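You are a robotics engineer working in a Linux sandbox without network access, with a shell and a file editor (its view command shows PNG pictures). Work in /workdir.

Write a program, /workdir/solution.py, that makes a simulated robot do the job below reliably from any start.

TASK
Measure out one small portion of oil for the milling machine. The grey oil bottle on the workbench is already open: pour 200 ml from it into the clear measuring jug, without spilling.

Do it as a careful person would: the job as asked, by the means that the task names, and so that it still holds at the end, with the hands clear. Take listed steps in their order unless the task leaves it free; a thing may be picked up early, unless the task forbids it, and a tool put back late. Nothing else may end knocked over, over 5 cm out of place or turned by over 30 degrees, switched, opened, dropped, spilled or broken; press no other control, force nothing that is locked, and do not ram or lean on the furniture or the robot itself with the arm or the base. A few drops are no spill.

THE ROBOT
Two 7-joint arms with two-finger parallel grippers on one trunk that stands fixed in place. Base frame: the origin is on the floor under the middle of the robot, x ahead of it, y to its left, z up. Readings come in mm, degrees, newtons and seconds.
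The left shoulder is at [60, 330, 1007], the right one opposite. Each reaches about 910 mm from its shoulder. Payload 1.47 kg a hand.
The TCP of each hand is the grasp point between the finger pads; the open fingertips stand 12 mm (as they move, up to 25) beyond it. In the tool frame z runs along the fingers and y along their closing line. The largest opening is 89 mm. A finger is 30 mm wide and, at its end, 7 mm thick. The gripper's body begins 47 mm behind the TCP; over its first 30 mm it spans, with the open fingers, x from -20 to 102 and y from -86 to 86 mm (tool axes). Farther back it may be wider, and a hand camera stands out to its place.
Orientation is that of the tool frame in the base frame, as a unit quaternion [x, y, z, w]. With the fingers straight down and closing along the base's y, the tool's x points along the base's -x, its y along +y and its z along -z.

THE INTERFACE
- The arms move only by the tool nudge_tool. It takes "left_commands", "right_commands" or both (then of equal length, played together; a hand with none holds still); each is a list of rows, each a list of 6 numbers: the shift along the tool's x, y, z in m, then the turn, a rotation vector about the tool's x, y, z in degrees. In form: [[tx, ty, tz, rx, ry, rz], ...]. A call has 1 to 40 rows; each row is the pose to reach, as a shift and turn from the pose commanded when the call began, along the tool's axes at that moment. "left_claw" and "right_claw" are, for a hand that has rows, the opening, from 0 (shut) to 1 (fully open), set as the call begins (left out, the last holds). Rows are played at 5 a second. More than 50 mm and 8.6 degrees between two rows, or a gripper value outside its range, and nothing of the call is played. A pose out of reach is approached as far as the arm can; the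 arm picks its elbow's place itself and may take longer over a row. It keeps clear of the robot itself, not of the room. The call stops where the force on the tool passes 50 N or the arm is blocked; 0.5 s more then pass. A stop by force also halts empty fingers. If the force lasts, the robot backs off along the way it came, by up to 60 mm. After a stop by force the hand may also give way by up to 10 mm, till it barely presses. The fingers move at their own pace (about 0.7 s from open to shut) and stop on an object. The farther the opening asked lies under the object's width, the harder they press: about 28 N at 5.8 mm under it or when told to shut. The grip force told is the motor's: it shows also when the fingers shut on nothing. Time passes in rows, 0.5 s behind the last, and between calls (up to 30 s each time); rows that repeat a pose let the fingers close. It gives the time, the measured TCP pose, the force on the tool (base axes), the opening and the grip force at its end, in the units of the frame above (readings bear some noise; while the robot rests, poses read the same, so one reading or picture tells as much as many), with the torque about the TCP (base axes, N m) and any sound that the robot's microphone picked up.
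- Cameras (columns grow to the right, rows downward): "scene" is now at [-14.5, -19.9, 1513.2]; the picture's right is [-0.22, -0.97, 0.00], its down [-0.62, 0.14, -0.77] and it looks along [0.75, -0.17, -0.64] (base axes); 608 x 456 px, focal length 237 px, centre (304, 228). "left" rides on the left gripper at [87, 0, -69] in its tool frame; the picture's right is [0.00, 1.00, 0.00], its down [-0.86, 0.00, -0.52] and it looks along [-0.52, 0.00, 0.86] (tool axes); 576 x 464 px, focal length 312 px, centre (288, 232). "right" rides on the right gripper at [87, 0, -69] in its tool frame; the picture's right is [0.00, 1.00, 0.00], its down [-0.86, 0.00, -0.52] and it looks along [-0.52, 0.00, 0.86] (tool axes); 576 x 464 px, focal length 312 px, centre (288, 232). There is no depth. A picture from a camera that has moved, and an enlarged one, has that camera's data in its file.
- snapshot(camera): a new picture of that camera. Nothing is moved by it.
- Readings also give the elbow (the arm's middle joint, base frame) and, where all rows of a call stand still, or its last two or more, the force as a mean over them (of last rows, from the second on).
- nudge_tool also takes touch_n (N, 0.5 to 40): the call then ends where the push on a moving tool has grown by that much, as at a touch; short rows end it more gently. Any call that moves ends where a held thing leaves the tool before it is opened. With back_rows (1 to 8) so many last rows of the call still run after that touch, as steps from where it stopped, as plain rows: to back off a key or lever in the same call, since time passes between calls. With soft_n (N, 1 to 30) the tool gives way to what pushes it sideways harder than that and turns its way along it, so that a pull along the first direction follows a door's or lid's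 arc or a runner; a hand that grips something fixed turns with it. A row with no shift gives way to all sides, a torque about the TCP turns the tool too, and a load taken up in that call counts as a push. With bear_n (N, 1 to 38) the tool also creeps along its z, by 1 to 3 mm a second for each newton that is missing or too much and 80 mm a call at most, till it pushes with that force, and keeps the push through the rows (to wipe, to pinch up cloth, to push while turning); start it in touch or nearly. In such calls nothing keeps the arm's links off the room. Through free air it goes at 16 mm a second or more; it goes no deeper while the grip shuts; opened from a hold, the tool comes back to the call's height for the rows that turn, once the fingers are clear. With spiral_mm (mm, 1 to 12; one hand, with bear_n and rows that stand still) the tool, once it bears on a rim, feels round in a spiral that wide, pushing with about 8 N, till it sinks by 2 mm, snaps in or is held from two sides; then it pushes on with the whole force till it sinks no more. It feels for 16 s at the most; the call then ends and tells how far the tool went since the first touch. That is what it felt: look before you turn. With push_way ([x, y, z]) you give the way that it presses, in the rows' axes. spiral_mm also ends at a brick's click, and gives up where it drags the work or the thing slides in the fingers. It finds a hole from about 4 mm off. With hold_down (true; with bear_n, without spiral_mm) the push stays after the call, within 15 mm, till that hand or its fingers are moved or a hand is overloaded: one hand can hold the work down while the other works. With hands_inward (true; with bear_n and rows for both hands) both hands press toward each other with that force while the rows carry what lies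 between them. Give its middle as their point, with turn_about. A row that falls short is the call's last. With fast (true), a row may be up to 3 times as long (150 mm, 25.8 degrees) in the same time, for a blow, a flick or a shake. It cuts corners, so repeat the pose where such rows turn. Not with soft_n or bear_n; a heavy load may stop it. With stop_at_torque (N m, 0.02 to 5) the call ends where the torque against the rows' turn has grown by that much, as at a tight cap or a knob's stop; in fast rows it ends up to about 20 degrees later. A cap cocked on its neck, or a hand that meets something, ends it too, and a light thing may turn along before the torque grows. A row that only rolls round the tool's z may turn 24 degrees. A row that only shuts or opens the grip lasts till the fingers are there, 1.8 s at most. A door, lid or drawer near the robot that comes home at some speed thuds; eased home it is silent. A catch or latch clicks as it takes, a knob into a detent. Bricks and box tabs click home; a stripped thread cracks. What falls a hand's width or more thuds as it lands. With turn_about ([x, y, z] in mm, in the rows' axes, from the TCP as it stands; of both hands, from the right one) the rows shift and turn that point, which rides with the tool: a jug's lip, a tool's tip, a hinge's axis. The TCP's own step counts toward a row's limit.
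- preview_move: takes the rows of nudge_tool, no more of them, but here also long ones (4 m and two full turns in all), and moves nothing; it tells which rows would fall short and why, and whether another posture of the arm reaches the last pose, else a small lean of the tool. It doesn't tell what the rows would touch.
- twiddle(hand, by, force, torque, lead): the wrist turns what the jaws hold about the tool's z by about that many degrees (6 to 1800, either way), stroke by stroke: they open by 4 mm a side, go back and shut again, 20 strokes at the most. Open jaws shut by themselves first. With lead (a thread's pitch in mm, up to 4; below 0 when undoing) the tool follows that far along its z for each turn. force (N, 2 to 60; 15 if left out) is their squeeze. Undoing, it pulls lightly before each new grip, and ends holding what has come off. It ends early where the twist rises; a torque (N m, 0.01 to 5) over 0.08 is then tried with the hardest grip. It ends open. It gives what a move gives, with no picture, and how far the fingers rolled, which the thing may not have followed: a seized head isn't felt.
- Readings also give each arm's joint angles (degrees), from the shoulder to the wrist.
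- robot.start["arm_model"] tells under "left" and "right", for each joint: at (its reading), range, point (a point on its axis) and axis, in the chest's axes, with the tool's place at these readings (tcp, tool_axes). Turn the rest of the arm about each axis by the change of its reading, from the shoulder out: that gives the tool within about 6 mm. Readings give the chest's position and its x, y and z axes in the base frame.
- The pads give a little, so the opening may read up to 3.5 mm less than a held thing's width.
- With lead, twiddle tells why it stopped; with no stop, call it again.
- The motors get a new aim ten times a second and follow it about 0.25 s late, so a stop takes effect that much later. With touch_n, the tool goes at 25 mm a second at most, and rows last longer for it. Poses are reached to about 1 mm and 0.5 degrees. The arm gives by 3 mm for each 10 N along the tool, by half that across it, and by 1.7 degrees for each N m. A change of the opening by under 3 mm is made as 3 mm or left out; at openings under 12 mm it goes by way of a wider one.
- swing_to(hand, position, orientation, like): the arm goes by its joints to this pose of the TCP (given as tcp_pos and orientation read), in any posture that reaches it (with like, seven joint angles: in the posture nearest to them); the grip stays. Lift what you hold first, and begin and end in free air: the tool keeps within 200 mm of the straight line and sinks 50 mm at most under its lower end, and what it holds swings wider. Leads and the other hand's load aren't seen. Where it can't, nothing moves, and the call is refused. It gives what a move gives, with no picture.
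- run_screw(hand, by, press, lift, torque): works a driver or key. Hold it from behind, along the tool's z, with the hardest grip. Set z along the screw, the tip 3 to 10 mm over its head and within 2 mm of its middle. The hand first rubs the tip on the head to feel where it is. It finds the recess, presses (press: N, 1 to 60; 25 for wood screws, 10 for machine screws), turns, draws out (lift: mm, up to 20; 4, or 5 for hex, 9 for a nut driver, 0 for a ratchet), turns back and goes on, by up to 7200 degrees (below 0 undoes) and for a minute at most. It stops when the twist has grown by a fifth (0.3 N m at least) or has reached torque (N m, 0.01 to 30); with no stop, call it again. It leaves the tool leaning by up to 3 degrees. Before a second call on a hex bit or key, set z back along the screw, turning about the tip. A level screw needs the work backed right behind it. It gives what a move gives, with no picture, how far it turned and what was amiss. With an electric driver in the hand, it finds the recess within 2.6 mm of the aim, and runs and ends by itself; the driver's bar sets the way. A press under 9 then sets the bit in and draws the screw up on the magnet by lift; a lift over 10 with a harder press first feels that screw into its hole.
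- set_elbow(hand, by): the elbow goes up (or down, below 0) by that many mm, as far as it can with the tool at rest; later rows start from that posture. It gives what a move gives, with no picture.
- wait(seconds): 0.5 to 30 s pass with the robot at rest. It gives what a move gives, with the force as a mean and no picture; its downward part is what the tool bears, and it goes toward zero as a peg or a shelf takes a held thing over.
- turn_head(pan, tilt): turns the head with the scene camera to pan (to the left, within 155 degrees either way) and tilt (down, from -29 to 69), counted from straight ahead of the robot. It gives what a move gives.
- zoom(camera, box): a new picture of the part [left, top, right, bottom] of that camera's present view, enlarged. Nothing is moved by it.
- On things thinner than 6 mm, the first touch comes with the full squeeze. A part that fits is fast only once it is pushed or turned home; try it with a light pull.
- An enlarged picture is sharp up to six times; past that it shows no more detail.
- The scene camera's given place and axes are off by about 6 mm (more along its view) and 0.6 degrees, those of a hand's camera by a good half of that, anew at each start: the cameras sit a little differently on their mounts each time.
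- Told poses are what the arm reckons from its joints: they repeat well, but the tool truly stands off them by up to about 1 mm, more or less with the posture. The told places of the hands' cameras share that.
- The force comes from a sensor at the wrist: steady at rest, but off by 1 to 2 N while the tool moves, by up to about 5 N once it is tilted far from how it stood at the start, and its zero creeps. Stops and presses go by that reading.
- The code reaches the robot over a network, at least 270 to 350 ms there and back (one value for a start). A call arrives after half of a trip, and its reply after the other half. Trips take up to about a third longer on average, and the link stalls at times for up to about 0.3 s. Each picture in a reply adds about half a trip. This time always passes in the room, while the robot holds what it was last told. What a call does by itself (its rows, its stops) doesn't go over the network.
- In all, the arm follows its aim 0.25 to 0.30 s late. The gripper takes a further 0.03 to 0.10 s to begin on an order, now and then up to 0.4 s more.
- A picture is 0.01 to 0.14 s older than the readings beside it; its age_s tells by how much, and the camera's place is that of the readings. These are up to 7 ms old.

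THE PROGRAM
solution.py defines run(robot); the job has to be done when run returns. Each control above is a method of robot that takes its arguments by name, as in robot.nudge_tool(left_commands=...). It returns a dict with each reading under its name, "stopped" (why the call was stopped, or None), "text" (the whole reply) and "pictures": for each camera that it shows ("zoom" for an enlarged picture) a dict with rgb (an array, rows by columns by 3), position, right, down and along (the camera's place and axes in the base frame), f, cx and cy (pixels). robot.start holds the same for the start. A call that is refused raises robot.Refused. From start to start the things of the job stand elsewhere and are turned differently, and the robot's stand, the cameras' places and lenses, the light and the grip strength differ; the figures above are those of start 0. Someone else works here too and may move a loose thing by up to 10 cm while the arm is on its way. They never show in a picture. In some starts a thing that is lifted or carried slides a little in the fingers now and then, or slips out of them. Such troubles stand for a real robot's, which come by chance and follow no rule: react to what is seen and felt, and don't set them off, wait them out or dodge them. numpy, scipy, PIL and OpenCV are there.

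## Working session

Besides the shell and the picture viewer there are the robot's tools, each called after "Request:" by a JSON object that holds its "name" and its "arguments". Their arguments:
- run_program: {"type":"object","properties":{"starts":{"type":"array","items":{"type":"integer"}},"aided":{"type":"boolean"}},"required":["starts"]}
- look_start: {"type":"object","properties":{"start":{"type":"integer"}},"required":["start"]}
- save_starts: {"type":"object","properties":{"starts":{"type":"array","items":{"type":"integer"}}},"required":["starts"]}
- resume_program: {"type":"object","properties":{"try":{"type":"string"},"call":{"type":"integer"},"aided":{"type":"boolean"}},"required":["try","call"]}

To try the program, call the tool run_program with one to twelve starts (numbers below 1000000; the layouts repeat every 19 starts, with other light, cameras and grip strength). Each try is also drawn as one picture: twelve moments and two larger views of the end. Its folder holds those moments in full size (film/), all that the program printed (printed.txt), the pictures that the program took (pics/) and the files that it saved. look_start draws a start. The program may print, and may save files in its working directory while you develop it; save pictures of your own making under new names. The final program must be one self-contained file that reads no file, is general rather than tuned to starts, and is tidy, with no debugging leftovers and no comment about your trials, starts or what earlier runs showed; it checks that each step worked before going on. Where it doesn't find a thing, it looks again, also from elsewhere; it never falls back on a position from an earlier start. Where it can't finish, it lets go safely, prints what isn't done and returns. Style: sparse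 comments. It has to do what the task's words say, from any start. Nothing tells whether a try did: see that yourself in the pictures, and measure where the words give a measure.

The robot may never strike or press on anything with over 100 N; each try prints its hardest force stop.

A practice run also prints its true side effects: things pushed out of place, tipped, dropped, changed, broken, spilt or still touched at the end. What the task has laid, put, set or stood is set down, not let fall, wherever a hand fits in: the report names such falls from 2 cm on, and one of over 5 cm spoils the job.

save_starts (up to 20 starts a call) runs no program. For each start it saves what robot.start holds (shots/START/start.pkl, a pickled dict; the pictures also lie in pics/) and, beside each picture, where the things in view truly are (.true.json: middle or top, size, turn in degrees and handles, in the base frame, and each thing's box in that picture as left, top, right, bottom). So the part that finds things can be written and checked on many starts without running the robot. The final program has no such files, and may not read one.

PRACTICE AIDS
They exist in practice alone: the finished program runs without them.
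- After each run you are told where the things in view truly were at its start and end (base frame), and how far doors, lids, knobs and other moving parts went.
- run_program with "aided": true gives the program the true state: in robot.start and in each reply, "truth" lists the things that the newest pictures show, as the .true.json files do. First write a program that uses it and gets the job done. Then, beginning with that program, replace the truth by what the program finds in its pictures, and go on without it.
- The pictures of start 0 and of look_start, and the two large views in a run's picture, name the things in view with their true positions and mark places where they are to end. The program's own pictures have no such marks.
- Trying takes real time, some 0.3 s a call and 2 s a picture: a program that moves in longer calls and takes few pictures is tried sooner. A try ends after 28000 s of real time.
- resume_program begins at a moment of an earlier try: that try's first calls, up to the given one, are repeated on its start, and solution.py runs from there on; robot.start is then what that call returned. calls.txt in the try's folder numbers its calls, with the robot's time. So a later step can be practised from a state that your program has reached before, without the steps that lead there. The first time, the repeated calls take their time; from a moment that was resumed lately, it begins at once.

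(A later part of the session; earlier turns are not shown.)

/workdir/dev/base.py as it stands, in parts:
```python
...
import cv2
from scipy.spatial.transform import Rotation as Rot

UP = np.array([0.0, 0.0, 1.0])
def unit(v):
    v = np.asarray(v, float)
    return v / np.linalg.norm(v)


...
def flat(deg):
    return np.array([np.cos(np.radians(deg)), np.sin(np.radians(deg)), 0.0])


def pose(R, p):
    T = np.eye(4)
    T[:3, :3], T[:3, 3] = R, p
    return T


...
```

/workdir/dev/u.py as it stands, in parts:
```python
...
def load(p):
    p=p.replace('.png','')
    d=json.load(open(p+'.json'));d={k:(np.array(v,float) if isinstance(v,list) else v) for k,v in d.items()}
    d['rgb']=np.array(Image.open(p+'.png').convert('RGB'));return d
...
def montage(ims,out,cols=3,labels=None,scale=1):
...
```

Request:
{"name": "run_program", "arguments": {"starts": [1,3,4,6,7,8,9,11,12,14,15,16], "aided": true}}

```text
start 1: the program ran to its end; ended at 24 s after 20 calls; force stops 0; side effects: none; picture: runs/008_start1/film.png
truly, at the start (base frame, mm): way oil bottle middle [561.0, -144.0, 991.0], turned -43.0 degrees; measuring jug middle [698.0, 104.0, 954.0], turned -91.0 degrees
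truly, at the end (base frame, mm): way oil bottle middle [561.0, -144.0, 991.0], turned -43.0 degrees; measuring jug middle [698.0, 104.0, 954.0], turned -91.0 degrees; deburring stone middle [610.0, -490.0, 892.0], turned 0.0 degrees; job card middle [600.0, -300.0, 881.0], turned -90.0 degrees; microfibre cloth middle [700.0, 319.0, 883.0], its own corners [[536.0, 488.0, 884.0], [534.0, 165.0, 883.0], [854.0, 155.0, 883.0], [859.0, 479.0, 883.0]], 100% lying open
truly, parts that move: spray button slides from 0 (shut) to 4 (open) mm: -0 at the start, -0 to -0 on the way, -0 at the end
swing right 3.1 [0.5 0.2] [ 10.9 -44.5 -18.9 131.6   4.3  38.2 -21.4] None
swing left 6.8 [0.2 0.2] [  7.8 -43.5   1.  134.2   2.8  34.3  -2.4] None
[76.5]
both 12.3 [  8.3 -29.9  -0.5 125.6   3.2  29.3  -4.2] [ 16.2 -31.3 -22.7 123.2   7.4  33.3 -23.5] None [1.3 0.2] [1.7 0.1] [82.7]
both 15.9 [ -1.6 -21.2  26.3 115.7 -10.6  30.6  24.3] [  7.4 -27.5   6.8 123.7  -2.3  28.8   6.4] None [0.4 0.1] [1.3 0.1] [121.9]
both 18.9 [  3.3 -33.6  24.4 124.4  -6.5  34.2  24.2] [  8.6 -40.9   7.9 132.3  -1.5  33.6   8. ] None [0.5 0.1] [0.2 0.1] [114.6]
both 22.1 [ 12.9 -45.1 -10.2 134.3  -0.9  35.5  -7.5] [ 14.1 -45.1 -21.  131.6   0.5  38.1 -18.8] None [0.2 0.2] [0.4 0.1] [50.7]

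start 3: the program ran to its end; ended at 25 s after 20 calls; force stops 0; side effects: none; picture: runs/008_start3/film.png
truly, at the start (base frame, mm): way oil bottle middle [727.0, 46.0, 991.0], turned 121.0 degrees; measuring jug middle [798.0, 254.0, 954.0], turned -91.0 degrees
truly, at the end (base frame, mm): way oil bottle middle [727.0, 46.0, 991.0], turned 121.0 degrees; measuring jug middle [798.0, 254.0, 954.0], turned -91.0 degrees; deburring stone middle [710.0, -340.0, 892.0], turned 0.0 degrees
truly, parts that move: parts scale tare button slides from 0 (shut) to 2 (open) mm: -0 at the start, -0 to -0 on the way, -0 at the end; spray button slides from 0 (shut) to 4 (open) mm: -0 at the start, -0 to -0 on the way, -0 at the end
swing right 3.3 [0.7 0.2] [ 11.5 -44.6 -19.3 131.6   3.8  38.3 -21. ] None
swing left 7.0 [0.5 0.3] [  8.1 -43.4   0.8 133.9   2.8  34.8  -2.7] None
[75.6]
both 12.7 [  8.6 -29.7  -0.7 125.3   3.3  29.7  -4.4] [ 16.9 -31.3 -23.3 123.1   7.1  33.3 -23.2] None [1.1 0.3] [0.6 0.1] [82.2]
both 16.4 [ -1.4 -21.3  26.1 115.8 -10.7  30.6  24.4] [  8.1 -27.6   6.3 123.8  -2.6  28.9   6.8] None [1.1 0.2] [0.9 0.1] [121.7]
both 19.6 [  3.4 -33.6  24.4 124.5  -6.7  34.   24.5] [  9.1 -40.6   7.5 132.2  -1.9  33.5   8.4] None [0.8 0.2] [0.9 0.1] [114.4]
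both 23.5 [ 12.9 -45.2 -10.1 134.4  -1.1  35.4  -7.3] [ 14.6 -45.2 -21.2 131.5   0.2  38.2 -18.4] None [0.5 0.2] [0.5 0.2] [50.7]

start 4: the program ran to its end; ended at 23 s after 20 calls; force stops 0; side effects: none; picture: runs/008_start4/film.png
truly, at the start (base frame, mm): way oil bottle middle [745.0, -146.0, 991.0], turned -120.0 degrees; measuring jug middle [748.0, 104.0, 954.0], turned -91.0 degrees
truly, at the end (base frame, mm): way oil bottle middle [745.0, -146.0, 991.0], turned -120.0 degrees; measuring jug middle [748.0, 104.0, 954.0], turned -91.0 degrees; deburring stone middle [660.0, -490.0, 892.0], turned 0.0 degrees; job card middle [650.0, -300.0, 881.0], turned -90.0 degrees
truly, parts that move: spray button slides from 0 (shut) to 4 (open) mm: -0 at the start, -0 to -0 on the way, -0 at the end
swing right 4.0 [0.5 0.3] [ 11.6 -44.7 -19.3 131.7   3.7  38.1 -21.1] None
swing left 7.7 [0.4 0.2] [  7.  -43.4   1.7 134.1   3.7  34.5  -3. ] None
[79.4]
both 12.9 [  7.5 -29.6   0.2 125.6   4.   29.2  -4.8] [ 17.  -31.3 -23.4 123.1   7.   33.2 -23.3] None [0.6 0.1] [1.2 0.2] [84.9]
both 15.6 [ -2.4 -21.3  27.  115.6  -9.8  30.7  23.7] [  7.9 -27.5   6.5 123.7  -2.8  28.9   7. ] None [0.4 0.1] [0.6 0.1] [122.8]
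both 18.6 [  2.7 -33.8  24.8 124.4  -5.6  34.2  23.5] [  9.1 -40.7   7.5 132.3  -2.   33.5   8.4] None [0.4 0.1] [0.7 0.2] [115.6]
both 21.5 [ 12.3 -45.   -9.8 134.2  -0.1  35.7  -8.2] [ 14.6 -45.5 -21.4 131.7   0.   38.1 -18.5] None [0.2 0.1] [0.5 0.3] [52.8]

start 6: the program ran to its end; ended at 25 s after 20 calls; force stops 0; side effects: none; picture: runs/008_start6/film.png
truly, at the start (base frame, mm): way oil bottle middle [676.0, -21.0, 991.0], turned -99.0 degrees; measuring jug middle [798.0, 204.0, 954.0], turned -91.0 degrees
truly, at the end (base frame, mm): way oil bottle middle [676.0, -21.0, 991.0], turned -99.0 degrees; measuring jug middle [798.0, 204.0, 954.0], turned -91.0 degrees; deburring stone middle [710.0, -390.0, 892.0], turned 0.0 degrees
truly, parts that move: spray button slides from 0 (shut) to 4 (open) mm: -0 at the start, -0 to -0 on the way, -0 at the end
swing right 4.1 [0.4 0.3] [ 12.  -44.5 -19.6 131.3   3.2  38.6 -20.5] None
swing left 7.9 [0.5 0.3] [  7.7 -43.4   1.  134.1   3.4  34.3  -3.3] None
[76.7]
both 13.5 [  7.7 -29.6   0.  125.6   3.5  29.1  -4.3] [ 17.3 -31.4 -23.6 123.    6.5  33.5 -22.6] None [0.7 0.2] [1.4 0.3] [84.2]
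both 17.1 [ -2.2 -21.3  26.8 115.7 -10.3  30.7  24.2] [  8.7 -27.4   5.7 123.5  -2.9  29.1   7.1] None [0.6 0.2] [1.1 0.3] [122.4]
both 20.1 [  2.9 -33.8  24.7 124.3  -6.1  34.4  24.1] [  9.7 -40.7   7.1 132.1  -2.4  33.9   8.8] None [0.3 0.2] [0.2 0.3] [115.]
both 23.4 [ 12.4 -45.   -9.8 134.2  -0.7  35.6  -7.7] [ 15.  -45.3 -21.5 131.5  -0.3  38.1 -17.9] None [0.4 0.1] [0.7 0.2] [52.3]

start 7: the program ran to its end; ended at 24 s after 20 calls; force stops 0; side effects: none; picture: runs/008_start7/film.png
truly, at the start (base frame, mm): way oil bottle middle [613.0, -6.0, 991.0], turned -4.0 degrees; measuring jug middle [648.0, 204.0, 954.0], turned -91.0 degrees
truly, at the end (base frame, mm): way oil bottle middle [613.0, -6.0, 991.0], turned -4.0 degrees; measuring jug middle [648.0, 204.0, 954.0], turned -91.0 degrees; deburring stone middle [560.0, -390.0, 892.0], turned 0.0 degrees; microfibre cloth middle [650.0, 419.0, 883.0], its own corners [[486.0, 588.0, 884.0], [484.0, 265.0, 883.0], [804.0, 255.0, 883.0], [809.0, 579.0, 883.0]], 100% lying open; job card middle [550.0, -200.0, 881.0], turned -90.0 degrees; parts scale middle [620.0, -600.0, 889.0], turned -90.0 degrees
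truly, parts that move: spray button slides from 0 (shut) to 4 (open) mm: -0 at the start, -0 to -0 on the way, -0 at the end
swing right 3.2 [0.7 0.2] [ 11.1 -44.5 -19.  131.6   4.4  38.3 -21.4] None
swing left 7.0 [0.3 0.1] [  6.8 -43.5   1.8 134.2   4.1  34.3  -3.5] None
[79.7]
both 12.5 [  7.3 -29.8   0.3 125.7   4.4  29.2  -5.1] [ 16.5 -31.2 -23.  123.2   7.6  33.3 -23.8] None [0.7 0.2] [1.  0.1] [84.9]
both 16.2 [ -2.7 -21.6  27.2 115.8  -9.3  30.5  23.2] [  7.6 -27.5   6.7 123.8  -2.   28.8   6.3] None [0.6 0.1] [0.6 0.1] [122.9]
both 19.3 [  2.3 -33.9  25.1 124.4  -5.2  34.1  23.2] [  8.8 -40.9   7.7 132.3  -1.3  33.6   7.8] None [0.5 0.1] [0.1 0.1] [115.9]
both 22.6 [ 12.  -44.9  -9.6 134.3   0.2  35.4  -8.5] [ 14.2 -45.1 -21.1 131.5   0.7  38.1 -18.9] None [0.8 0.3] [0.7 0.1] [53.6]

start 8: the program ran to its end; ended at 25 s after 20 calls; force stops 0; side effects: none; picture: runs/008_start8/film.png
truly, at the start (base frame, mm): way oil bottle middle [625.0, -143.0, 991.0], turned -151.0 degrees; measuring jug middle [748.0, 104.0, 954.0], turned -91.0 degrees
truly, at the end (base frame, mm): way oil bottle middle [625.0, -143.0, 991.0], turned -151.0 degrees; measuring jug middle [748.0, 104.0, 954.0], turned -91.0 degrees; deburring stone middle [660.0, -490.0, 892.0], turned 0.0 degrees; job card middle [650.0, -300.0, 881.0], turned -90.0 degrees
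truly, parts that move: spray button slides from 0 (shut) to 4 (open) mm: -0 at the start, -0 to -0 on the way, -0 at the end
swing right 3.2 [0.6 0.2] [ 11.4 -44.4 -19.2 131.5   3.7  38.3 -21. ] None
swing left 7.1 [0.5 0.2] [  7.8 -43.4   1.  133.9   3.   34.8  -2.8] None
[76.6]
both 12.9 [  8.4 -29.7  -0.6 125.4   3.4  29.6  -4.6] [ 16.7 -31.3 -23.1 123.1   7.   33.4 -23.3] None [0.7 0.3] [1.3 0.1] [82.6]
both 16.7 [ -1.7 -21.3  26.4 115.8 -10.4  30.5  24.1] [  7.9 -27.5   6.5 123.7  -2.7  29.1   6.8] None [0.5 0.1] [0.7 0.1] [122.]
both 19.9 [  3.3 -33.8  24.3 124.5  -6.3  34.2  24. ] [  9.1 -40.8   7.5 132.2  -2.   33.6   8.3] None [0.5 0.1] [0.8 0.1] [114.5]
both 23.2 [ 12.7 -45.  -10.  134.2  -0.9  35.5  -7.6] [ 14.5 -45.2 -21.2 131.6   0.1  38.1 -18.4] None [0.3 0.1] [0.9 0.1] [51.5]

start 9: the program ran to its end; ended at 25 s after 20 calls; force stops 0; side effects: none; picture: runs/008_start9/film.png
truly, at the start (base frame, mm): way oil bottle middle [539.0, -13.0, 991.0], turned 115.0 degrees; measuring jug middle [698.0, 204.0, 954.0], turned -91.0 degrees
truly, at the end (base frame, mm): way oil bottle middle [539.0, -13.0, 991.0], turned 115.0 degrees; measuring jug middle [698.0, 204.0, 954.0], turned -91.0 degrees; deburring stone middle [610.0, -390.0, 892.0], turned 0.0 degrees; job card middle [600.0, -200.0, 881.0], turned -90.0 degrees; microfibre cloth middle [700.0, 419.0, 883.0], its own corners [[536.0, 588.0, 884.0], [534.0, 265.0, 883.0], [854.0, 255.0, 883.0], [859.0, 579.0, 883.0]], 100% lying open; parts scale tare button middle [584.0, -655.0, 899.0], slid to -0.0 (shut 0.0, open 2.0)
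truly, parts that move: parts scale tare button slides from 0 (shut) to 2 (open) mm: -0 at the start, -0 to -0 on the way, -0 at the end; spray button slides from 0 (shut) to 4 (open) mm: -0 at the start, -0 to -0 on the way, -0 at the end
swing right 3.2 [0.4 0.2] [ 11.1 -44.5 -19.  131.7   3.8  38.2 -21.1] None
swing left 7.0 [0.4 0.3] [  7.  -43.4   1.5 134.    4.2  34.4  -3.5] None
[79.2]
both 12.9 [  7.6 -29.6   0.  125.5   4.6  29.2  -5.3] [ 16.5 -31.2 -22.9 123.1   7.2  33.2 -23.2] None [0.6 0.3] [1.  0.1] [84.5]
both 16.7 [ -2.5 -21.4  26.9 115.8  -9.6  30.6  23.4] [  7.6 -27.4   6.6 123.7  -2.5  28.8   6.8] None [0.4 0.1] [1.  0.1] [122.8]
both 19.9 [  2.6 -33.9  24.9 124.3  -5.5  34.3  23.4] [  8.8 -40.7   7.8 132.2  -1.8  33.5   8.4] None [0.2 0.1] [0.6 0.1] [115.6]
both 23.0 [ 12.1 -44.9  -9.7 134.2  -0.1  35.6  -8.3] [ 14.3 -45.2 -21.1 131.6   0.3  38.  -18.4] None [0.9 0.1] [0.8 0.1] [53.4]

start 11: the program ran to its end; ended at 23 s after 20 calls; force stops 0; side effects: none; picture: runs/008_start11/film.png
truly, at the start (base frame, mm): way oil bottle middle [591.0, -120.0, 991.0], turned 99.0 degrees; measuring jug middle [748.0, 154.0, 954.0], turned -91.0 degrees
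truly, at the end (base frame, mm): way oil bottle middle [591.0, -120.0, 991.0], turned 99.0 degrees; measuring jug middle [748.0, 154.0, 954.0], turned -91.0 degrees; deburring stone middle [660.0, -440.0, 892.0], turned 0.0 degrees; job card middle [650.0, -250.0, 881.0], turned -90.0 degrees
truly, parts that move: spray button slides from 0 (shut) to 4 (open) mm: -0 at the start, -0 to -0 on the way, -0 at the end
swing right 3.2 [0.9 0.2] [ 11.3 -44.5 -19.2 131.4   3.9  38.4 -21.1] None
swing left 6.9 [0.2 0.2] [  7.1 -43.5   1.5 134.2   3.7  34.3  -3.1] None
[78.9]
both 12.2 [  7.6 -29.9   0.1 125.7   4.   29.1  -4.8] [ 16.8 -31.1 -23.2 123.    7.2  33.3 -23.4] None [1.1 0.2] [0.4 0.1] [84.5]
both 15.1 [ -2.5 -21.5  27.  115.9  -9.6  30.5  23.6] [  7.9 -27.4   6.5 123.7  -2.6  28.9   6.8] None [0.6 0.2] [0.2 0.1] [122.9]
both 18.1 [  2.6 -33.9  24.9 124.5  -5.5  34.   23.6] [  9.1 -40.6   7.5 132.   -1.9  33.7   8.3] None [0.9 0.2] [1.1 0.1] [115.7]
both 21.9 [ 12.2 -44.9  -9.5 134.2  -0.2  35.5  -8. ] [ 14.3 -45.2 -21.1 131.5   0.1  38.3 -18.4] None [0.7 0.1] [0.3 0.1] [53.4]

start 12: the program ran to its end; ended at 24 s after 20 calls; force stops 0; side effects: none; picture: runs/008_start12/film.png
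truly, at the start (base frame, mm): way oil bottle middle [541.0, -59.0, 991.0], turned -70.0 degrees; measuring jug middle [698.0, 104.0, 954.0], turned -91.0 degrees
truly, at the end (base frame, mm): way oil bottle middle [541.0, -59.0, 991.0], turned -70.0 degrees; measuring jug middle [698.0, 104.0, 954.0], turned -91.0 degrees; deburring stone middle [610.0, -490.0, 892.0], turned 0.0 degrees; job card middle [600.0, -300.0, 881.0], turned -90.0 degrees; microfibre cloth middle [700.0, 319.0, 883.0], its own corners [[536.0, 488.0, 884.0], [534.0, 165.0, 883.0], [854.0, 155.0, 883.0], [859.0, 479.0, 883.0]], 100% lying open
truly, parts that move: spray button slides from 0 (shut) to 4 (open) mm: -0 at the start, -0 to -0 on the way, -0 at the end
swing right 3.3 [0.7 0.3] [ 11.3 -44.5 -19.3 131.5   4.3  38.4 -21.7] None
swing left 7.1 [0.3 0.1] [  7.7 -43.4   1.1 134.1   3.   34.4  -2.6] None
[76.9]
both 12.4 [  8.2 -29.6  -0.4 125.5   3.3  29.1  -4.3] [ 16.4 -31.3 -22.9 123.3   7.5  33.2 -23.6] None [0.6 0.2] [1.1 0.1] [83.1]
both 16.0 [ -1.6 -21.2  26.3 115.7 -10.4  30.7  24.1] [  7.6 -27.6   6.7 123.8  -2.1  28.7   6.4] None [0.3 0.1] [0.8 0.1] [121.8]
both 18.9 [  3.4 -33.7  24.3 124.4  -6.3  34.3  24.1] [  8.7 -40.7   7.8 132.2  -1.4  33.5   8. ] None [0.4 0.1] [0.5 0.1] [114.3]
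both 22.1 [ 12.8 -45.  -10.1 134.2  -0.8  35.7  -7.6] [ 14.1 -45.1 -20.9 131.7   0.6  38.  -18.8] None [0.2 0.1] [0.8 0.1] [51.]

start 14: the program ran to its end; ended at 24 s after 20 calls; force stops 0; side effects: none; picture: runs/008_start14/film.png
truly, at the start (base frame, mm): way oil bottle middle [739.0, -17.0, 991.0], turned 47.0 degrees; measuring jug middle [798.0, 154.0, 954.0], turned -91.0 degrees
truly, at the end (base frame, mm): way oil bottle middle [739.0, -17.0, 991.0], turned 47.0 degrees; measuring jug middle [798.0, 154.0, 954.0], turned -91.0 degrees; deburring stone middle [710.0, -440.0, 892.0], turned 0.0 degrees
truly, parts that move: spray button slides from 0 (shut) to 4 (open) mm: -0 at the start, -0 to -0 on the way, -0 at the end
swing right 3.3 [0.4 0.2] [ 11.2 -44.4 -19.1 131.5   4.1  38.3 -21.4] None
swing left 7.2 [0.3 0.2] [  7.4 -43.4   1.3 134.1   3.3  34.3  -2.8] None
[78.]
both 12.6 [  7.9 -29.8  -0.1 125.6   3.7  29.3  -4.4] [ 16.4 -31.3 -22.9 123.    7.3  33.5 -23.5] None [0.9 0.1] [2.1 0.1] [83.9]
both 16.2 [ -2.  -21.2  26.6 115.7 -10.1  30.6  24. ] [  7.8 -27.5   6.5 123.6  -2.3  29.    6.4] None [0.4 0.1] [1.3 0.1] [122.3]
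both 19.1 [  2.9 -33.7  24.7 124.3  -6.   34.2  24. ] [  8.9 -40.7   7.6 132.1  -1.6  33.7   8. ] None [0.9 0.1] [0.8 0.1] [115.2]
both 22.2 [ 12.5 -45.   -9.9 134.3  -0.5  35.5  -7.7] [ 14.3 -45.2 -21.1 131.6   0.4  38.2 -18.8] None [0.5 0.2] [0.7 0.1] [52.1]

start 15: the program ran to its end; ended at 23 s after 20 calls; force stops 0; side effects: none; picture: runs/008_start15/film.png
truly, at the start (base frame, mm): way oil bottle middle [657.0, 17.0, 991.0], turned -53.0 degrees; measuring jug middle [798.0, 104.0, 954.0], turned -91.0 degrees
truly, at the end (base frame, mm): way oil bottle middle [657.0, 17.0, 991.0], turned -53.0 degrees; measuring jug middle [798.0, 104.0, 954.0], turned -91.0 degrees; deburring stone middle [710.0, -490.0, 892.0], turned 0.0 degrees; job card middle [700.0, -300.0, 881.0], turned -90.0 degrees
truly, parts that move: spray button slides from 0 (shut) to 4 (open) mm: -0 at the start, -0 to -0 on the way, -0 at the end
swing right 3.1 [0.8 0.3] [ 11.3 -44.6 -19.2 131.7   3.8  38.1 -21. ] None
swing left 6.8 [0.7 0.3] [  7.6 -43.5   1.2 134.4   3.   33.9  -2.5] None
[77.]
both 12.0 [  8.2 -29.8  -0.4 125.6   3.4  29.3  -4.3] [ 16.7 -31.2 -23.2 123.1   7.1  33.1 -23.3] None [0.6 0.1] [1.  0.1] [82.9]
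both 15.5 [ -1.6 -21.2  26.3 115.7 -10.3  30.6  24. ] [  7.7 -27.5   6.6 123.7  -2.7  28.9   7. ] None [0.5 0.1] [0.7 0.1] [121.6]
both 18.5 [  3.4 -33.7  24.3 124.4  -6.2  34.2  23.9] [  8.9 -40.7   7.8 132.2  -2.   33.6   8.5] None [0.3 0.1] [0.7 0.1] [114.1]
both 21.4 [ 12.8 -45.2 -10.1 134.4  -0.7  35.6  -7.8] [ 14.4 -45.2 -21.2 131.6   0.1  38.  -18.4] None [0.9 0.1] [0.5 0.1] [50.7]

start 16: the program ran to its end; ended at 25 s after 20 calls; force stops 0; side effects: none; picture: runs/008_start16/film.png
truly, at the start (base frame, mm): way oil bottle middle [721.0, -121.0, 991.0], turned 108.0 degrees; measuring jug middle [748.0, 154.0, 954.0], turned -91.0 degrees
truly, at the end (base frame, mm): way oil bottle middle [721.0, -121.0, 991.0], turned 108.0 degrees; measuring jug middle [748.0, 154.0, 954.0], turned -91.0 degrees; deburring stone middle [660.0, -440.0, 892.0], turned 0.0 degrees; job card middle [650.0, -250.0, 881.0], turned -90.0 degrees
truly, parts that move: spray button slides from 0 (shut) to 4 (open) mm: -0 at the start, -0 to -0 on the way, -0 at the end
swing right 3.3 [0.2 0.2] [ 11.1 -44.3 -19.1 131.4   4.6  38.5 -21.7] None
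swing left 7.2 [0.5 0.1] [  7.1 -43.4   1.6 134.    3.8  34.5  -3.2] None
[79.1]
both 13.0 [  7.6 -29.8   0.1 125.5   4.1  29.4  -4.9] [ 16.  -31.2 -22.5 123.2   7.5  33.3 -23.4] None [1.2 0.1] [1.6 0.1] [84.6]
both 16.8 [ -2.2 -21.5  26.7 115.8  -9.5  30.7  23.4] [  7.3 -27.5   7.  123.7  -2.2  28.8   6.6] None [1.  0.2] [0.9 0.1] [122.6]
both 20.1 [  2.8 -33.8  24.7 124.4  -5.4  34.3  23.3] [  8.5 -40.8   7.9 132.2  -1.4  33.7   8. ] None [0.4 0.2] [0.7 0.1] [115.4]
both 23.3 [ 12.4 -45.1  -9.8 134.3   0.   35.7  -8.3] [ 14.  -45.1 -20.9 131.5   0.6  38.1 -18.7] None [0.7 0.3] [0.7 0.1] [52.4]
```

```bash
cd /workdir; python3 -c "
import sys;sys.path.insert(0,'dev')
from u import *
import glob
f=sorted(glob.glob('runs/007_start2/pics/*.png'))
montage([f[i] for i in (3,4,5,6,9,10,13,14,15)],'pics/a.png',3)"
```

```text
(no output)
```

View /workdir/pics/a.png

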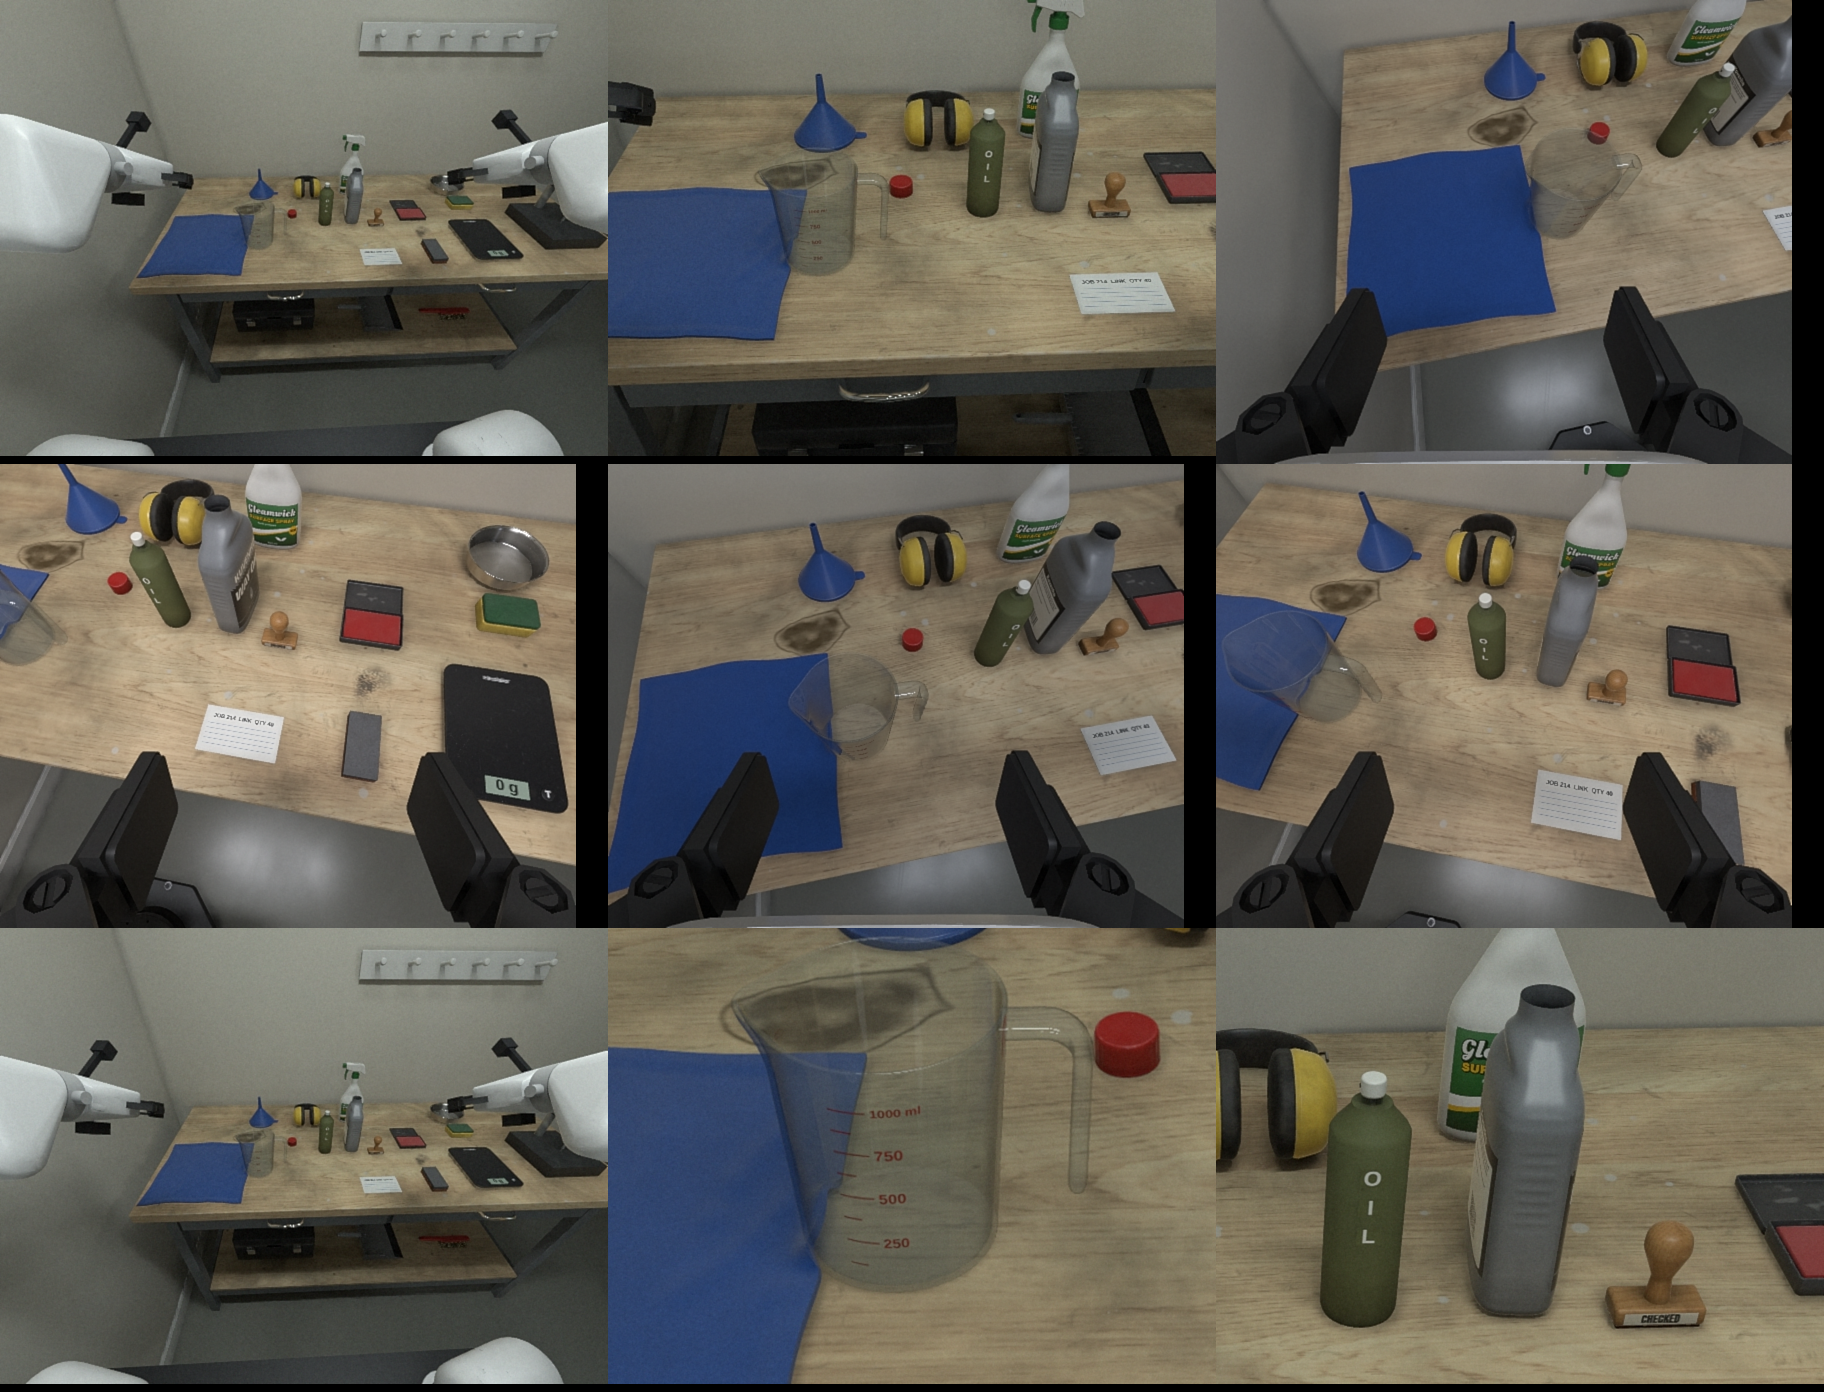

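```bash
cd /workdir; cat > dev/data.py <<'E'
import glob,json,sys
sys.path.insert(0,'/workdir/dev')
from u import *
def survey(s):
    d=(glob.glob(f'/workdir/runs/007_start{s}')+glob.glob(f'/workdir/runs/008_start{s}'))[0]
    f=sorted(glob.glob(d+'/pics/*.png'))[3:]
    P=[load(x) for x in f]
    th={}
    for c in ['scene','left','right']:
        for t in json.load(open(f'/workdir/shots/{s}/pics/000_{c}.true.json'))['things']: th[t['name']]=t
    return dict(scene=P[0],mid=P[1],L=P[2:10:2],R=P[3:10:2],scene2=P[10],jug=P[11],bottle=P[12],b=th['way oil bottle'],j=th['measuring jug'])
E
cat > dev/st1.py <<'E'
import sys;sys.path.insert(0,'dev')
from base import *
from data import *
import time
def sample(pic, img, P):
    d = P - pic['position']
    z = d @ pic['along']
    z=np.where(z>1,z,1e-3)
    u=(pic['cx'] + pic['f'] * (d @ pic['right']) / z-0.5).astype(np.float32); v=(pic['cy'] + pic['f'] * (d @ pic['down']) / z-0.5).astype(np.float32)
    return cv2.remap(img,u,v,cv2.INTER_LINEAR)
def free_view(pic):
    h,w=pic['rgb'].shape[:2]
    m=np.full((h,w),255,np.uint8)
    for s in (-1,1):
        poly=np.array([[118,282],[160,282],[215,385],[270,425],[270,464],[160,464],[100,350]],float)
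        poly[:,0]=288+s*poly[:,0]
        cv2.fillPoly(m,[poly.astype(np.int32)],0)
    m[440:]=0
    return cv2.erode(m,np.ones((5,5),np.uint8),borderValue=0)
def stereo(a,b,z0=880):
    ex=unit(b['position']-a['position']);B=np.linalg.norm(b['position']-a['position'])
    ey=unit(np.cross(-UP,ex));ez=np.cross(ex,ey)
    H=a['position'][2]-z0;step=1.6
    gx,gy=np.meshgrid(np.arange(-330,1100,step),np.arange(-700,700,step))
    D=gx[...,None]*ex+gy[...,None]*ey+H*ez
    ims=[];ms=[]
    for p in (a,b):
        ims.append(sample(p,p['rgb'],a['position']+D));ms.append(sample(p,free_view(p),a['position']+D)>250)
    ims[1]=np.clip(ims[1]*(ims[0][ms[0]&ms[1]].mean()/ims[1][ms[0]&ms[1]].mean()),0,255).astype(np.uint8)
    sg=cv2.StereoSGBM_create(-24,112,5,P1=400,P2=3200,disp12MaxDiff=1,preFilterCap=31,uniquenessRatio=8,speckleWindowSize=150,speckleRange=1,mode=cv2.STEREO_SGBM_MODE_SGBM_3WAY)
    d=sg.compute(ims[0],ims[1])/16.
    ok=(d>-23)&ms[0]
    vv,uu=np.indices(d.shape)
    ok&=ms[1][vv,np.clip(np.round(uu-d).astype(int),0,d.shape[1]-1)]
    P=a['position']+D*(B/(B+d*step))[...,None]
    return P,ok,ims[0]
if __name__=='__main__':
  out=[]
  for s in map(int,sys.argv[1:]):
    S=survey(s)
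    for a,b in ((S['L'][0],S['L'][1]),(S['L'][3],S['L'][2]),(S['R'][0],S['R'][1]),(S['R'][3],S['R'][2])):
        t=time.time();P,ok,im=stereo(a,b);
        z=P[...,2];print(s,time.time()-t,np.median(z[ok&(abs(z-880)<20)]))
        c=cv2.applyColorMap(np.clip((z-850)*0.9,0,255).astype(np.uint8),cv2.COLORMAP_TURBO)[...,::-1]*ok[...,None]
        out.append(np.rot90(c[::-1].astype(np.uint8))[:, ::-1][:,::-1])
  montage(out,'pics/a.png',4,scale=0.5)
E
python3 dev/st1.py 2 10
```

```text
2 0.22130870819091797 874.0093168417607
2 0.17806386947631836 872.4396138539526
2 0.16985058784484863 880.4472419353383
2 0.15929365158081055 881.8358478797875
10 0.171234130859375 874.9926889939168
10 0.18090033531188965 872.3602990860272
10 0.16391968727111816 881.679390033913
10 0.17399287223815918 879.5493809026686
```

View /workdir/pics/a.png

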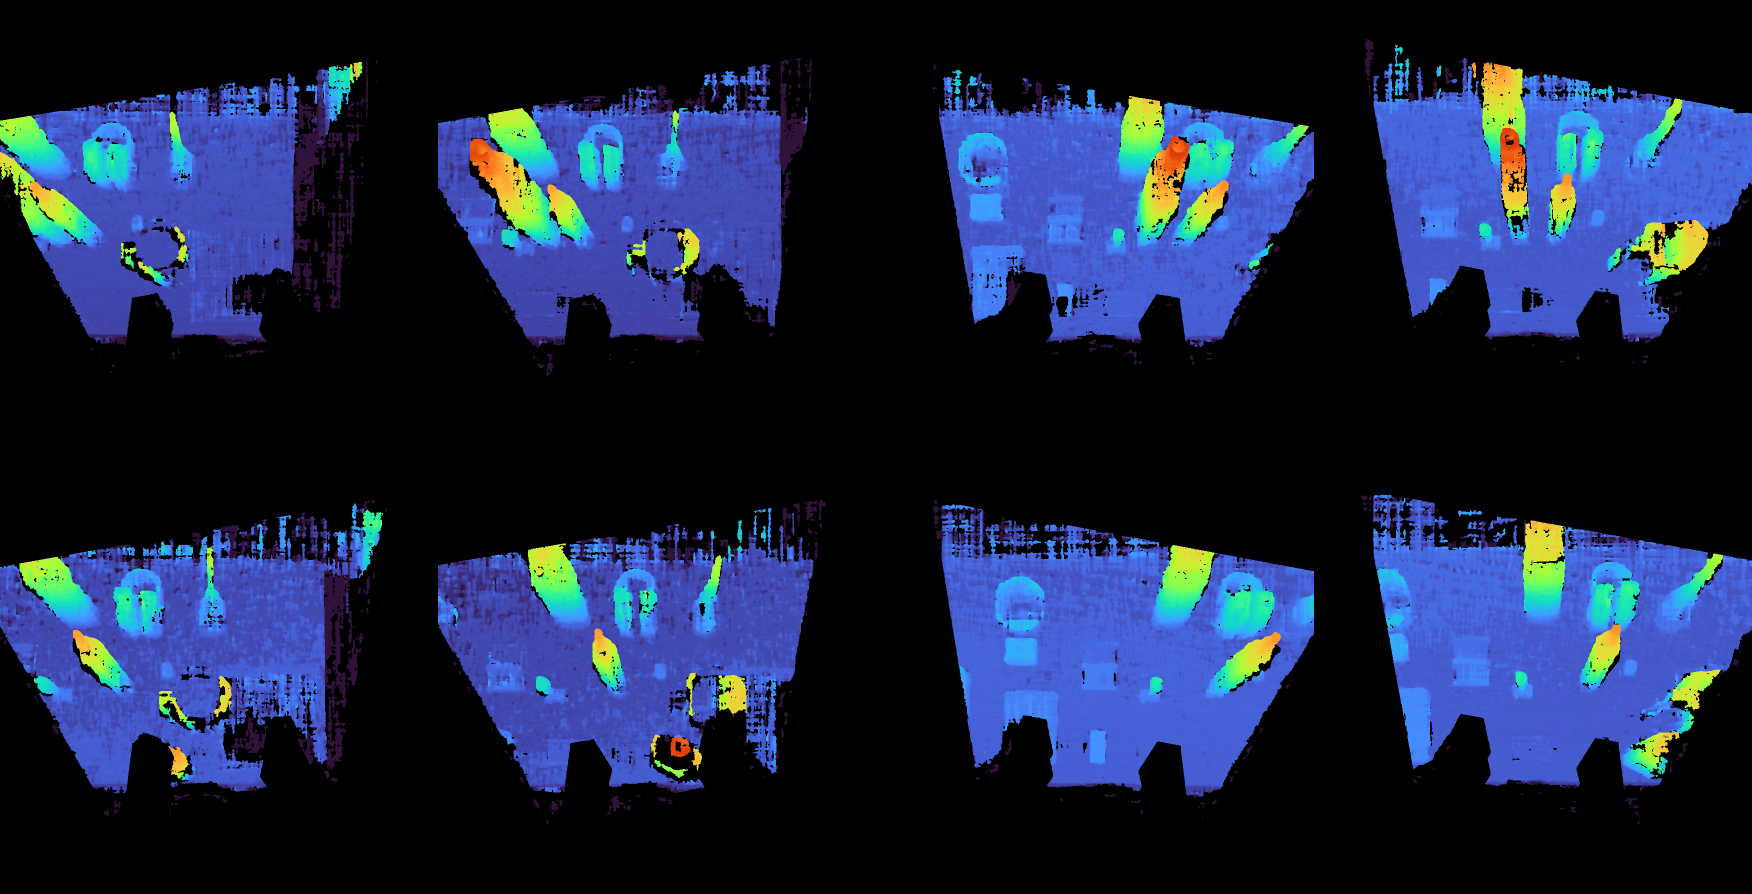

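```bash
cd /workdir; cat > dev/vis.py <<'E'


class View:
    """A picture with its camera, corrected for how the camera sits on its mount."""

    def __init__(self, pic, camera, mount=None):
        self.rgb, self.camera = np.asarray(pic["rgb"]), camera
        self.f, self.centre = pic["f"], np.array([pic["cx"], pic["cy"]], float)
        axes = Rot.from_matrix(np.c_[pic["right"], pic["down"], pic["along"]]).as_matrix()
        self.told = pose(axes, pic["position"])
        self.seat(np.zeros(6) if mount is None else mount)

    def seat(self, mount):
        T = self.told @ pose(Rot.from_rotvec(np.radians(mount[3:])).as_matrix(), mount[:3])
        self.axes, self.eye = T[:3, :3], T[:3, 3]

    def pixel(self, P):
        d = (P - self.eye) @ self.axes
        return self.centre - 0.5 + self.f * d[..., :2] / np.maximum(d[..., 2:], 1e-3)

    def on_plane(self, uv, z):
        d = np.c_[(uv + 0.5 - self.centre) / self.f, np.ones(len(uv))] @ self.axes.T
        return self.eye + d * ((z - self.eye[2]) / d[:, 2:])

    def scale(self, P):
        """Pixels for each mm at P."""
        return self.f / ((P - self.eye) @ self.axes[:, 2])

    def sample(self, image, P):
        return pick(image, self.pixel(P))

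    def usable(self):
        """The part of the picture that the camera's own gripper doesn't hide."""
        mask = np.full(self.rgb.shape[:2], 255, np.uint8)
        if self.camera != "scene":
            for side in (-1, 1):
                outline = FINGER_OUTLINE * [side, 1] * self.f + self.centre
                cv2.fillPoly(mask, [outline.astype(np.int32)], 0)
        return cv2.erode(mask, np.ones((5, 5), np.uint8), borderValue=0)


FINGER_OUTLINE = np.array([[.37, .15], [.52, .15], [.72, .48], [.95, .66], [.95, .8], [0, .8], [0, .65],
                           [.48, .65], [.31, .36]])


def pick(image, uv):
    """Image values at the pixels uv, of any shape."""
    flat_uv = np.clip(uv.reshape(-1, 2), -9, 9999).astype(np.float32)
    n = len(flat_uv)
    grid = np.pad(flat_uv, ((0, -n % 1024), (0, 0))).reshape(-1, 1024, 2)
    values = cv2.remap(image, grid, None, cv2.INTER_LINEAR)
    return values.reshape((-1,) + image.shape[2:])[:n].reshape(uv.shape[:-1] + image.shape[2:])


def grey(rgb):
    return np.log(rgb.astype(np.float32).mean(axis=2) + 12)


def blur(image, sigma):
    return cv2.GaussianBlur(image, (0, 0), sigma)


def stereo(a, b, level):
    """Points seen from two places a short level step apart, with their places on the plane's grid."""
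    step, base = 1.6, np.linalg.norm(b.eye - a.eye)
    ex = unit(b.eye - a.eye)
    ey = unit(np.cross(-UP, ex))
    gx, gy = np.meshgrid(np.arange(-400, 1100, step), np.arange(-760, 760, step))
    rays = gx[..., None] * ex + gy[..., None] * ey + (a.eye[2] - level) * np.cross(ex, ey)
    (A, ma), (B, mb) = [(v.sample(v.rgb, a.eye + rays), v.sample(v.usable(), a.eye + rays) > 250) for v in (a, b)]
    B = np.clip(B * (A[ma & mb].mean() / B[ma & mb].mean()), 0, 255).astype(np.uint8)
    matcher = cv2.StereoSGBM_create(-24, 112, 5, P1=400, P2=3200, disp12MaxDiff=1, preFilterCap=31,
                                    uniquenessRatio=8, speckleWindowSize=150, speckleRange=1,
                                    mode=cv2.STEREO_SGBM_MODE_SGBM_3WAY)
    shift = matcher.compute(A, B) / 16.0
    rows, cols = np.indices(shift.shape)
    ok = (shift > -23) & ma & mb[rows, np.clip(np.round(cols - shift).astype(int), 0, shift.shape[1] - 1)]
    return a.eye + rays[ok] * (base / (base + shift[ok] * step))[:, None], A[ok]


def calibrate(views, level):
    """Bench height and camera mounts, from the bench's grain as seen in all the views."""
    step, half, reach = 1.5, 16, 22
    gx, gy = np.meshgrid(np.arange(350, 1150, step), np.arange(-750, 750, step), indexing="ij")
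    grid = np.dstack([gx, gy, np.full_like(gx, level)])
    tops, masks = [], []
    for v in views:
        top = v.sample(blur(grey(v.rgb), 0.6), grid)
        tops.append(np.clip(blur(top, 0.9) - blur(top, 5), -0.12, 0.12))
        masks.append(cv2.erode(v.sample(v.usable(), grid), np.ones((2 * half + 1,) * 2, np.uint8)) > 250)
    matches, m = [], half + reach
    for i, j in zip(*np.triu_indices(len(views), 1)):
        found = []
        for r in range(m, gx.shape[0] - m, 30):
            for c in range(m, gx.shape[1] - m, 30):
                if not (masks[i][r, c] and masks[j][r, c]):
                    continue
                fit = cv2.matchTemplate(tops[j][r - m:r + m + 1, c - m:c + m + 1],
                                        tops[i][r - half:r + half + 1, c - half:c + half + 1], cv2.TM_CCOEFF_NORMED)
                _, best, _, (x, y) = cv2.minMaxLoc(fit)
                if best < 0.55 or not (0 < x < 2 * reach and 0 < y < 2 * reach):
                    continue
                near = fit[y - 1:y + 2, x - 1:x + 2].copy()
                fit[max(y - 3, 0):y + 4, max(x - 3, 0):x + 4] = 0
                if fit.max() < best - 0.1:
                    off = [y + peak(near[:, 1]) - reach, x + peak(near[1]) - reach, 0]
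                    found.append([grid[r, c], grid[r, c] + step * np.array(off)])
        if len(found) > 5:
            found = np.array(found)
            matches.append((views[i], views[i].pixel(found[:, 0]), views[j], views[j].pixel(found[:, 1])))
    cameras = ("scene", "left", "right")
    spread = np.array([[5, 5, 8, .5, .5, .5], [2.5] * 3 + [.3] * 3, [2.5] * 3 + [.3] * 3])

    def misfit(x, softness):
        for v in views:
            v.seat(x[1:].reshape(3, 6)[cameras.index(v.camera)])
        e = np.concatenate([(a.on_plane(ua, x[0]) - b.on_plane(ub, x[0]))[:, :2] for a, ua, b, ub in matches])
        e = e / np.sqrt(1 + (e ** 2).sum(axis=1, keepdims=True) / softness ** 2)
        return np.r_[e.ravel() / 6, x[1:] / spread.ravel()]

    x = np.r_[level, np.zeros(18)]
    if matches:
        for softness in (12, 3):
            x = least_squares(misfit, x, args=(softness,), x_scale=np.r_[3, spread.ravel()], max_nfev=25).x
        misfit(x, 3)
    return x[0], dict(zip(cameras, x[1:].reshape(3, 6))), matches


def peak(three):
    a, b, c = three
    return float(np.clip(0.5 * (a - c) / min(a - 2 * b + c, -1e-9), -1, 1))
E
sed -i 's/^from scipy.spatial.transform import Rotation as Rot/from scipy.optimize import least_squares, minimize\nfrom scipy.spatial.transform import Rotation as Rot/' dev/base.py
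cat > dev/c1.py <<'E'
import sys,time,pickle;sys.path.insert(0,'dev')
from data import *
exec(open('dev/base.py').read()+open('dev/vis.py').read())
np.set_printoptions(precision=1,suppress=True,linewidth=200)
out={}
for s in range(18):
    S=survey(s);t=time.time()
    V=[View(S['mid'],'scene')]+[View(S['L'][k],'left') for k in (0,2)]+[View(S['R'][k],'right') for k in (0,2)]
    z,m,M=calibrate(V,877.)
    e=np.concatenate([(a.on_plane(ua, z) - b.on_plane(ub, z))[:, :2] for a, ua, b, ub in M]);e=np.linalg.norm(e,axis=1)
    print(s,round(time.time()-t,1),round(z,1),len(e),sum(len(x[1]) for x in M if x[0].camera=='scene'),np.percentile(e,[50,80]),m['scene'],m['left'],m['right'])
    out[s]=(z,m)
pickle.dump(out,open('dev/cal.pkl','wb'))
E
python3 dev/c1.py
```

```text
0 0.4 877.7 720 269 [0.7 1.5] [-1.9 -0.9  8.   0.2  0.   0.4] [ 1.1 -0.5  1.9 -0.1  0.  -0.3] [-1.1  0.8 -2.4 -0.1  0.1 -0.3]
1 0.4 879.6 877 328 [0.6 1.1] [-0.8  0.9  3.2 -0.5 -0.1 -0.1] [-0.5 -2.5  1.4  0.2 -0.2  0.1] [-0.4  2.5 -1.8  0.   0.  -0.1]
2 0.4 875.5 711 199 [0.7 1.4] [-0.2  6.8  1.  -0.8 -0.1 -0.5] [ 2.5 -0.5 -3.2 -0.   0.2  0.4] [-1.7 -1.7  2.7 -0.2  0.1 -0.1]
3 0.4 877.9 860 364 [1.  2.6] [-0.6  3.5  1.6  0.1  0.4  0. ] [ 2.1  1.1 -0.8 -0.2  0.5 -0.2] [-1.4 -2.4  0.4  0.3  0.1  0.1]
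4 0.4 879.8 814 348 [0.7 1.3] [-1.1  3.  -0.7 -0.1  0.2  0.1] [ 0.4  0.8  1.6  0.1  0.  -0. ] [ 0.  -1.5 -1.8  0.2 -0.2 -0.1]
5 0.4 880.5 905 378 [0.6 1.7] [-0.1 -0.1 -3.2  0.2  0.3  0.4] [ 0.9 -0.6  0.5 -0.1  0.1 -0.1] [-1.1  0.2 -0.1 -0.3  0.1 -0.1]
6 0.4 881.4 805 331 [0.6 1.8] [-2.3  5.8 13.4  0.3 -0.5  0.4] [-0.3 -0.9 -0.7 -0.1 -0.1  0.1] [ 0.7  0.5 -1.2 -0.  -0.1 -0. ]
7 0.4 880.9 877 393 [0.6 1.3] [ 0.6  1.2  1.3  0.   0.  -0.3] [-0.8 -2.2  1.4  0.2 -0.1  0.4] [-0.2  2.1 -1.7  0.  -0.3 -0.1]
8 0.4 875.4 793 320 [0.7 1.5] [ 2.1  4.8 11.4  0.2  0.3 -0. ] [-0.3  0.7 -0.9 -0.3  0.  -0.1] [ 0.1 -1.2 -0.7 -0.   0.2  0.1]
9 0.5 871.7 996 398 [0.9 1.7] [ 0.3 -1.7 12.4  0.2  0.2  0. ] [-0.2  0.1  0.3 -0.3 -0.  -0. ] [-0.1  0.9 -1.  -0.1  0.   0.1]
10 0.4 879.2 1001 412 [0.6 1.5] [-4.5 -1.5  3.2  0.4 -0.3  0. ] [ 1.3 -0.6  0.5  0.2  0.1 -0.5] [-0.6  0.8 -0.5 -0.  -0.1  0.2]
11 0.4 874.8 930 348 [0.6 1.4] [ 3.9  3.3  0.8  0.1  0.4 -0.2] [-1.3 -0.8 -1.3  0.1  0.1 -0.4] [ 0.3  0.4  0.8 -0.1 -0.2  0.4]
12 0.4 880.5 904 331 [0.6 1.2] [-2.  -1.7  0.4 -0.1 -0.5  0.3] [-0.   0.4  0.7 -0.1  0.   0. ] [ 0.5  0.1 -0.6 -0.1 -0.1 -0.4]
13 0.4 875.5 800 310 [0.7 1.4] [ 3.   5.1  9.3 -0.3  0.3 -0. ] [ 2.1  2.8 -2.5 -0.  -0.   0.2] [-1.5 -4.2  1.3 -0.1 -0.1 -0.2]
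14 0.4 880.5 800 337 [0.8 2. ] [-2.8  4.1  0.3  0.5  0.5 -0. ] [-1.9 -1.8  0.9  0.3 -0.  -0.3] [ 1.9  1.5 -1.7  0.  -0.3  0.2]
15 0.4 881.8 792 317 [0.6 1.6] [-1.8  0.1  1.2  0.1 -0.3  0.4] [ 0.8  0.  -1.7  0.  -0.1 -0.1] [-0.1 -0.1  1.7 -0.1 -0.1  0. ]
16 0.4 881.5 584 121 [0.7 1.4] [-1.2  5.3  4.2 -0.7 -0.3  0.5] [-1.5  0.4  1.1  0.1 -0.  -0. ] [ 1.8 -0.8 -2.3 -0.2  0.1  0.3]
17 0.4 878.7 765 334 [0.6 1.2] [-3.2  0.7 10.1 -0.3  0.4  0.1] [ 1.2 -0.8  1.3  0.1 -0.3 -0.2] [-0.9  0.8 -2.2 -0.1 -0.2 -0.1]
```

```bash
cd /workdir; python3 - <<'E'
import re
s=open('dev/vis.py').read()
s=s.replace("return np.r_[e.ravel() / 6, x[1:] / spread.ravel()]","off = x[0] - level\n        return np.r_[e.ravel() / 6, x[1:] / spread.ravel(), off / np.sqrt(1 + (off / 8) ** 2)]")
open('dev/vis.py','w').write(s)
E
sed -i 's/calibrate(V,877.)/calibrate(V,880.)/' dev/c1.py; python3 dev/c1.py | awk '{printf "%s ",$3}'
cat > dev/b1.py <<'E'
import sys,time,pickle;sys.path.insert(0,'dev')
from data import *
exec(open('dev/base.py').read()+open('dev/vis.py').read())
cal=pickle.load(open('dev/cal.pkl','rb'))
ims=[]
for s,ax in ((6,0),(13,0),(0,0),(7,1),(2,1)):
    S=survey(s);v=View(S['bottle'],'scene',cal[s][1]['scene'])
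    c=np.array(S['b']['centre']);c[2]=880;d=flat(S['b']['yaw']+90*ax)
    if d[1]>0:d=-d
    a,z=np.meshgrid(np.arange(-70,70,0.36),np.arange(250,-50,-0.36))
    im=np.ascontiguousarray(v.sample(v.rgb,c+a[...,None]*d+z[...,None]*UP))
    im=np.clip(im*1.5,0,255).astype(np.uint8)
    for zz in range(0,241,20): cv2.line(im,(0,int((250-zz)/.36)),(400,int((250-zz)/.36)),(255,0,0) if zz%100 else (0,0,255),1)
    for aa in range(-60,61,20): cv2.line(im,(int((aa+70)/.36),0),(int((aa+70)/.36),900),(255,0,0) if aa else (0,0,255),1)
    ims.append(im)
montage(ims,'pics/a.png',5)
E
python3 dev/b1.py
```

```text
879.6 879.9 879.2 879.6 879.9 880.1 880.2 880.1 879.2 878.4 879.9 879.1 880.1 879.2 880.1 880.3 880.3 879.8 
```

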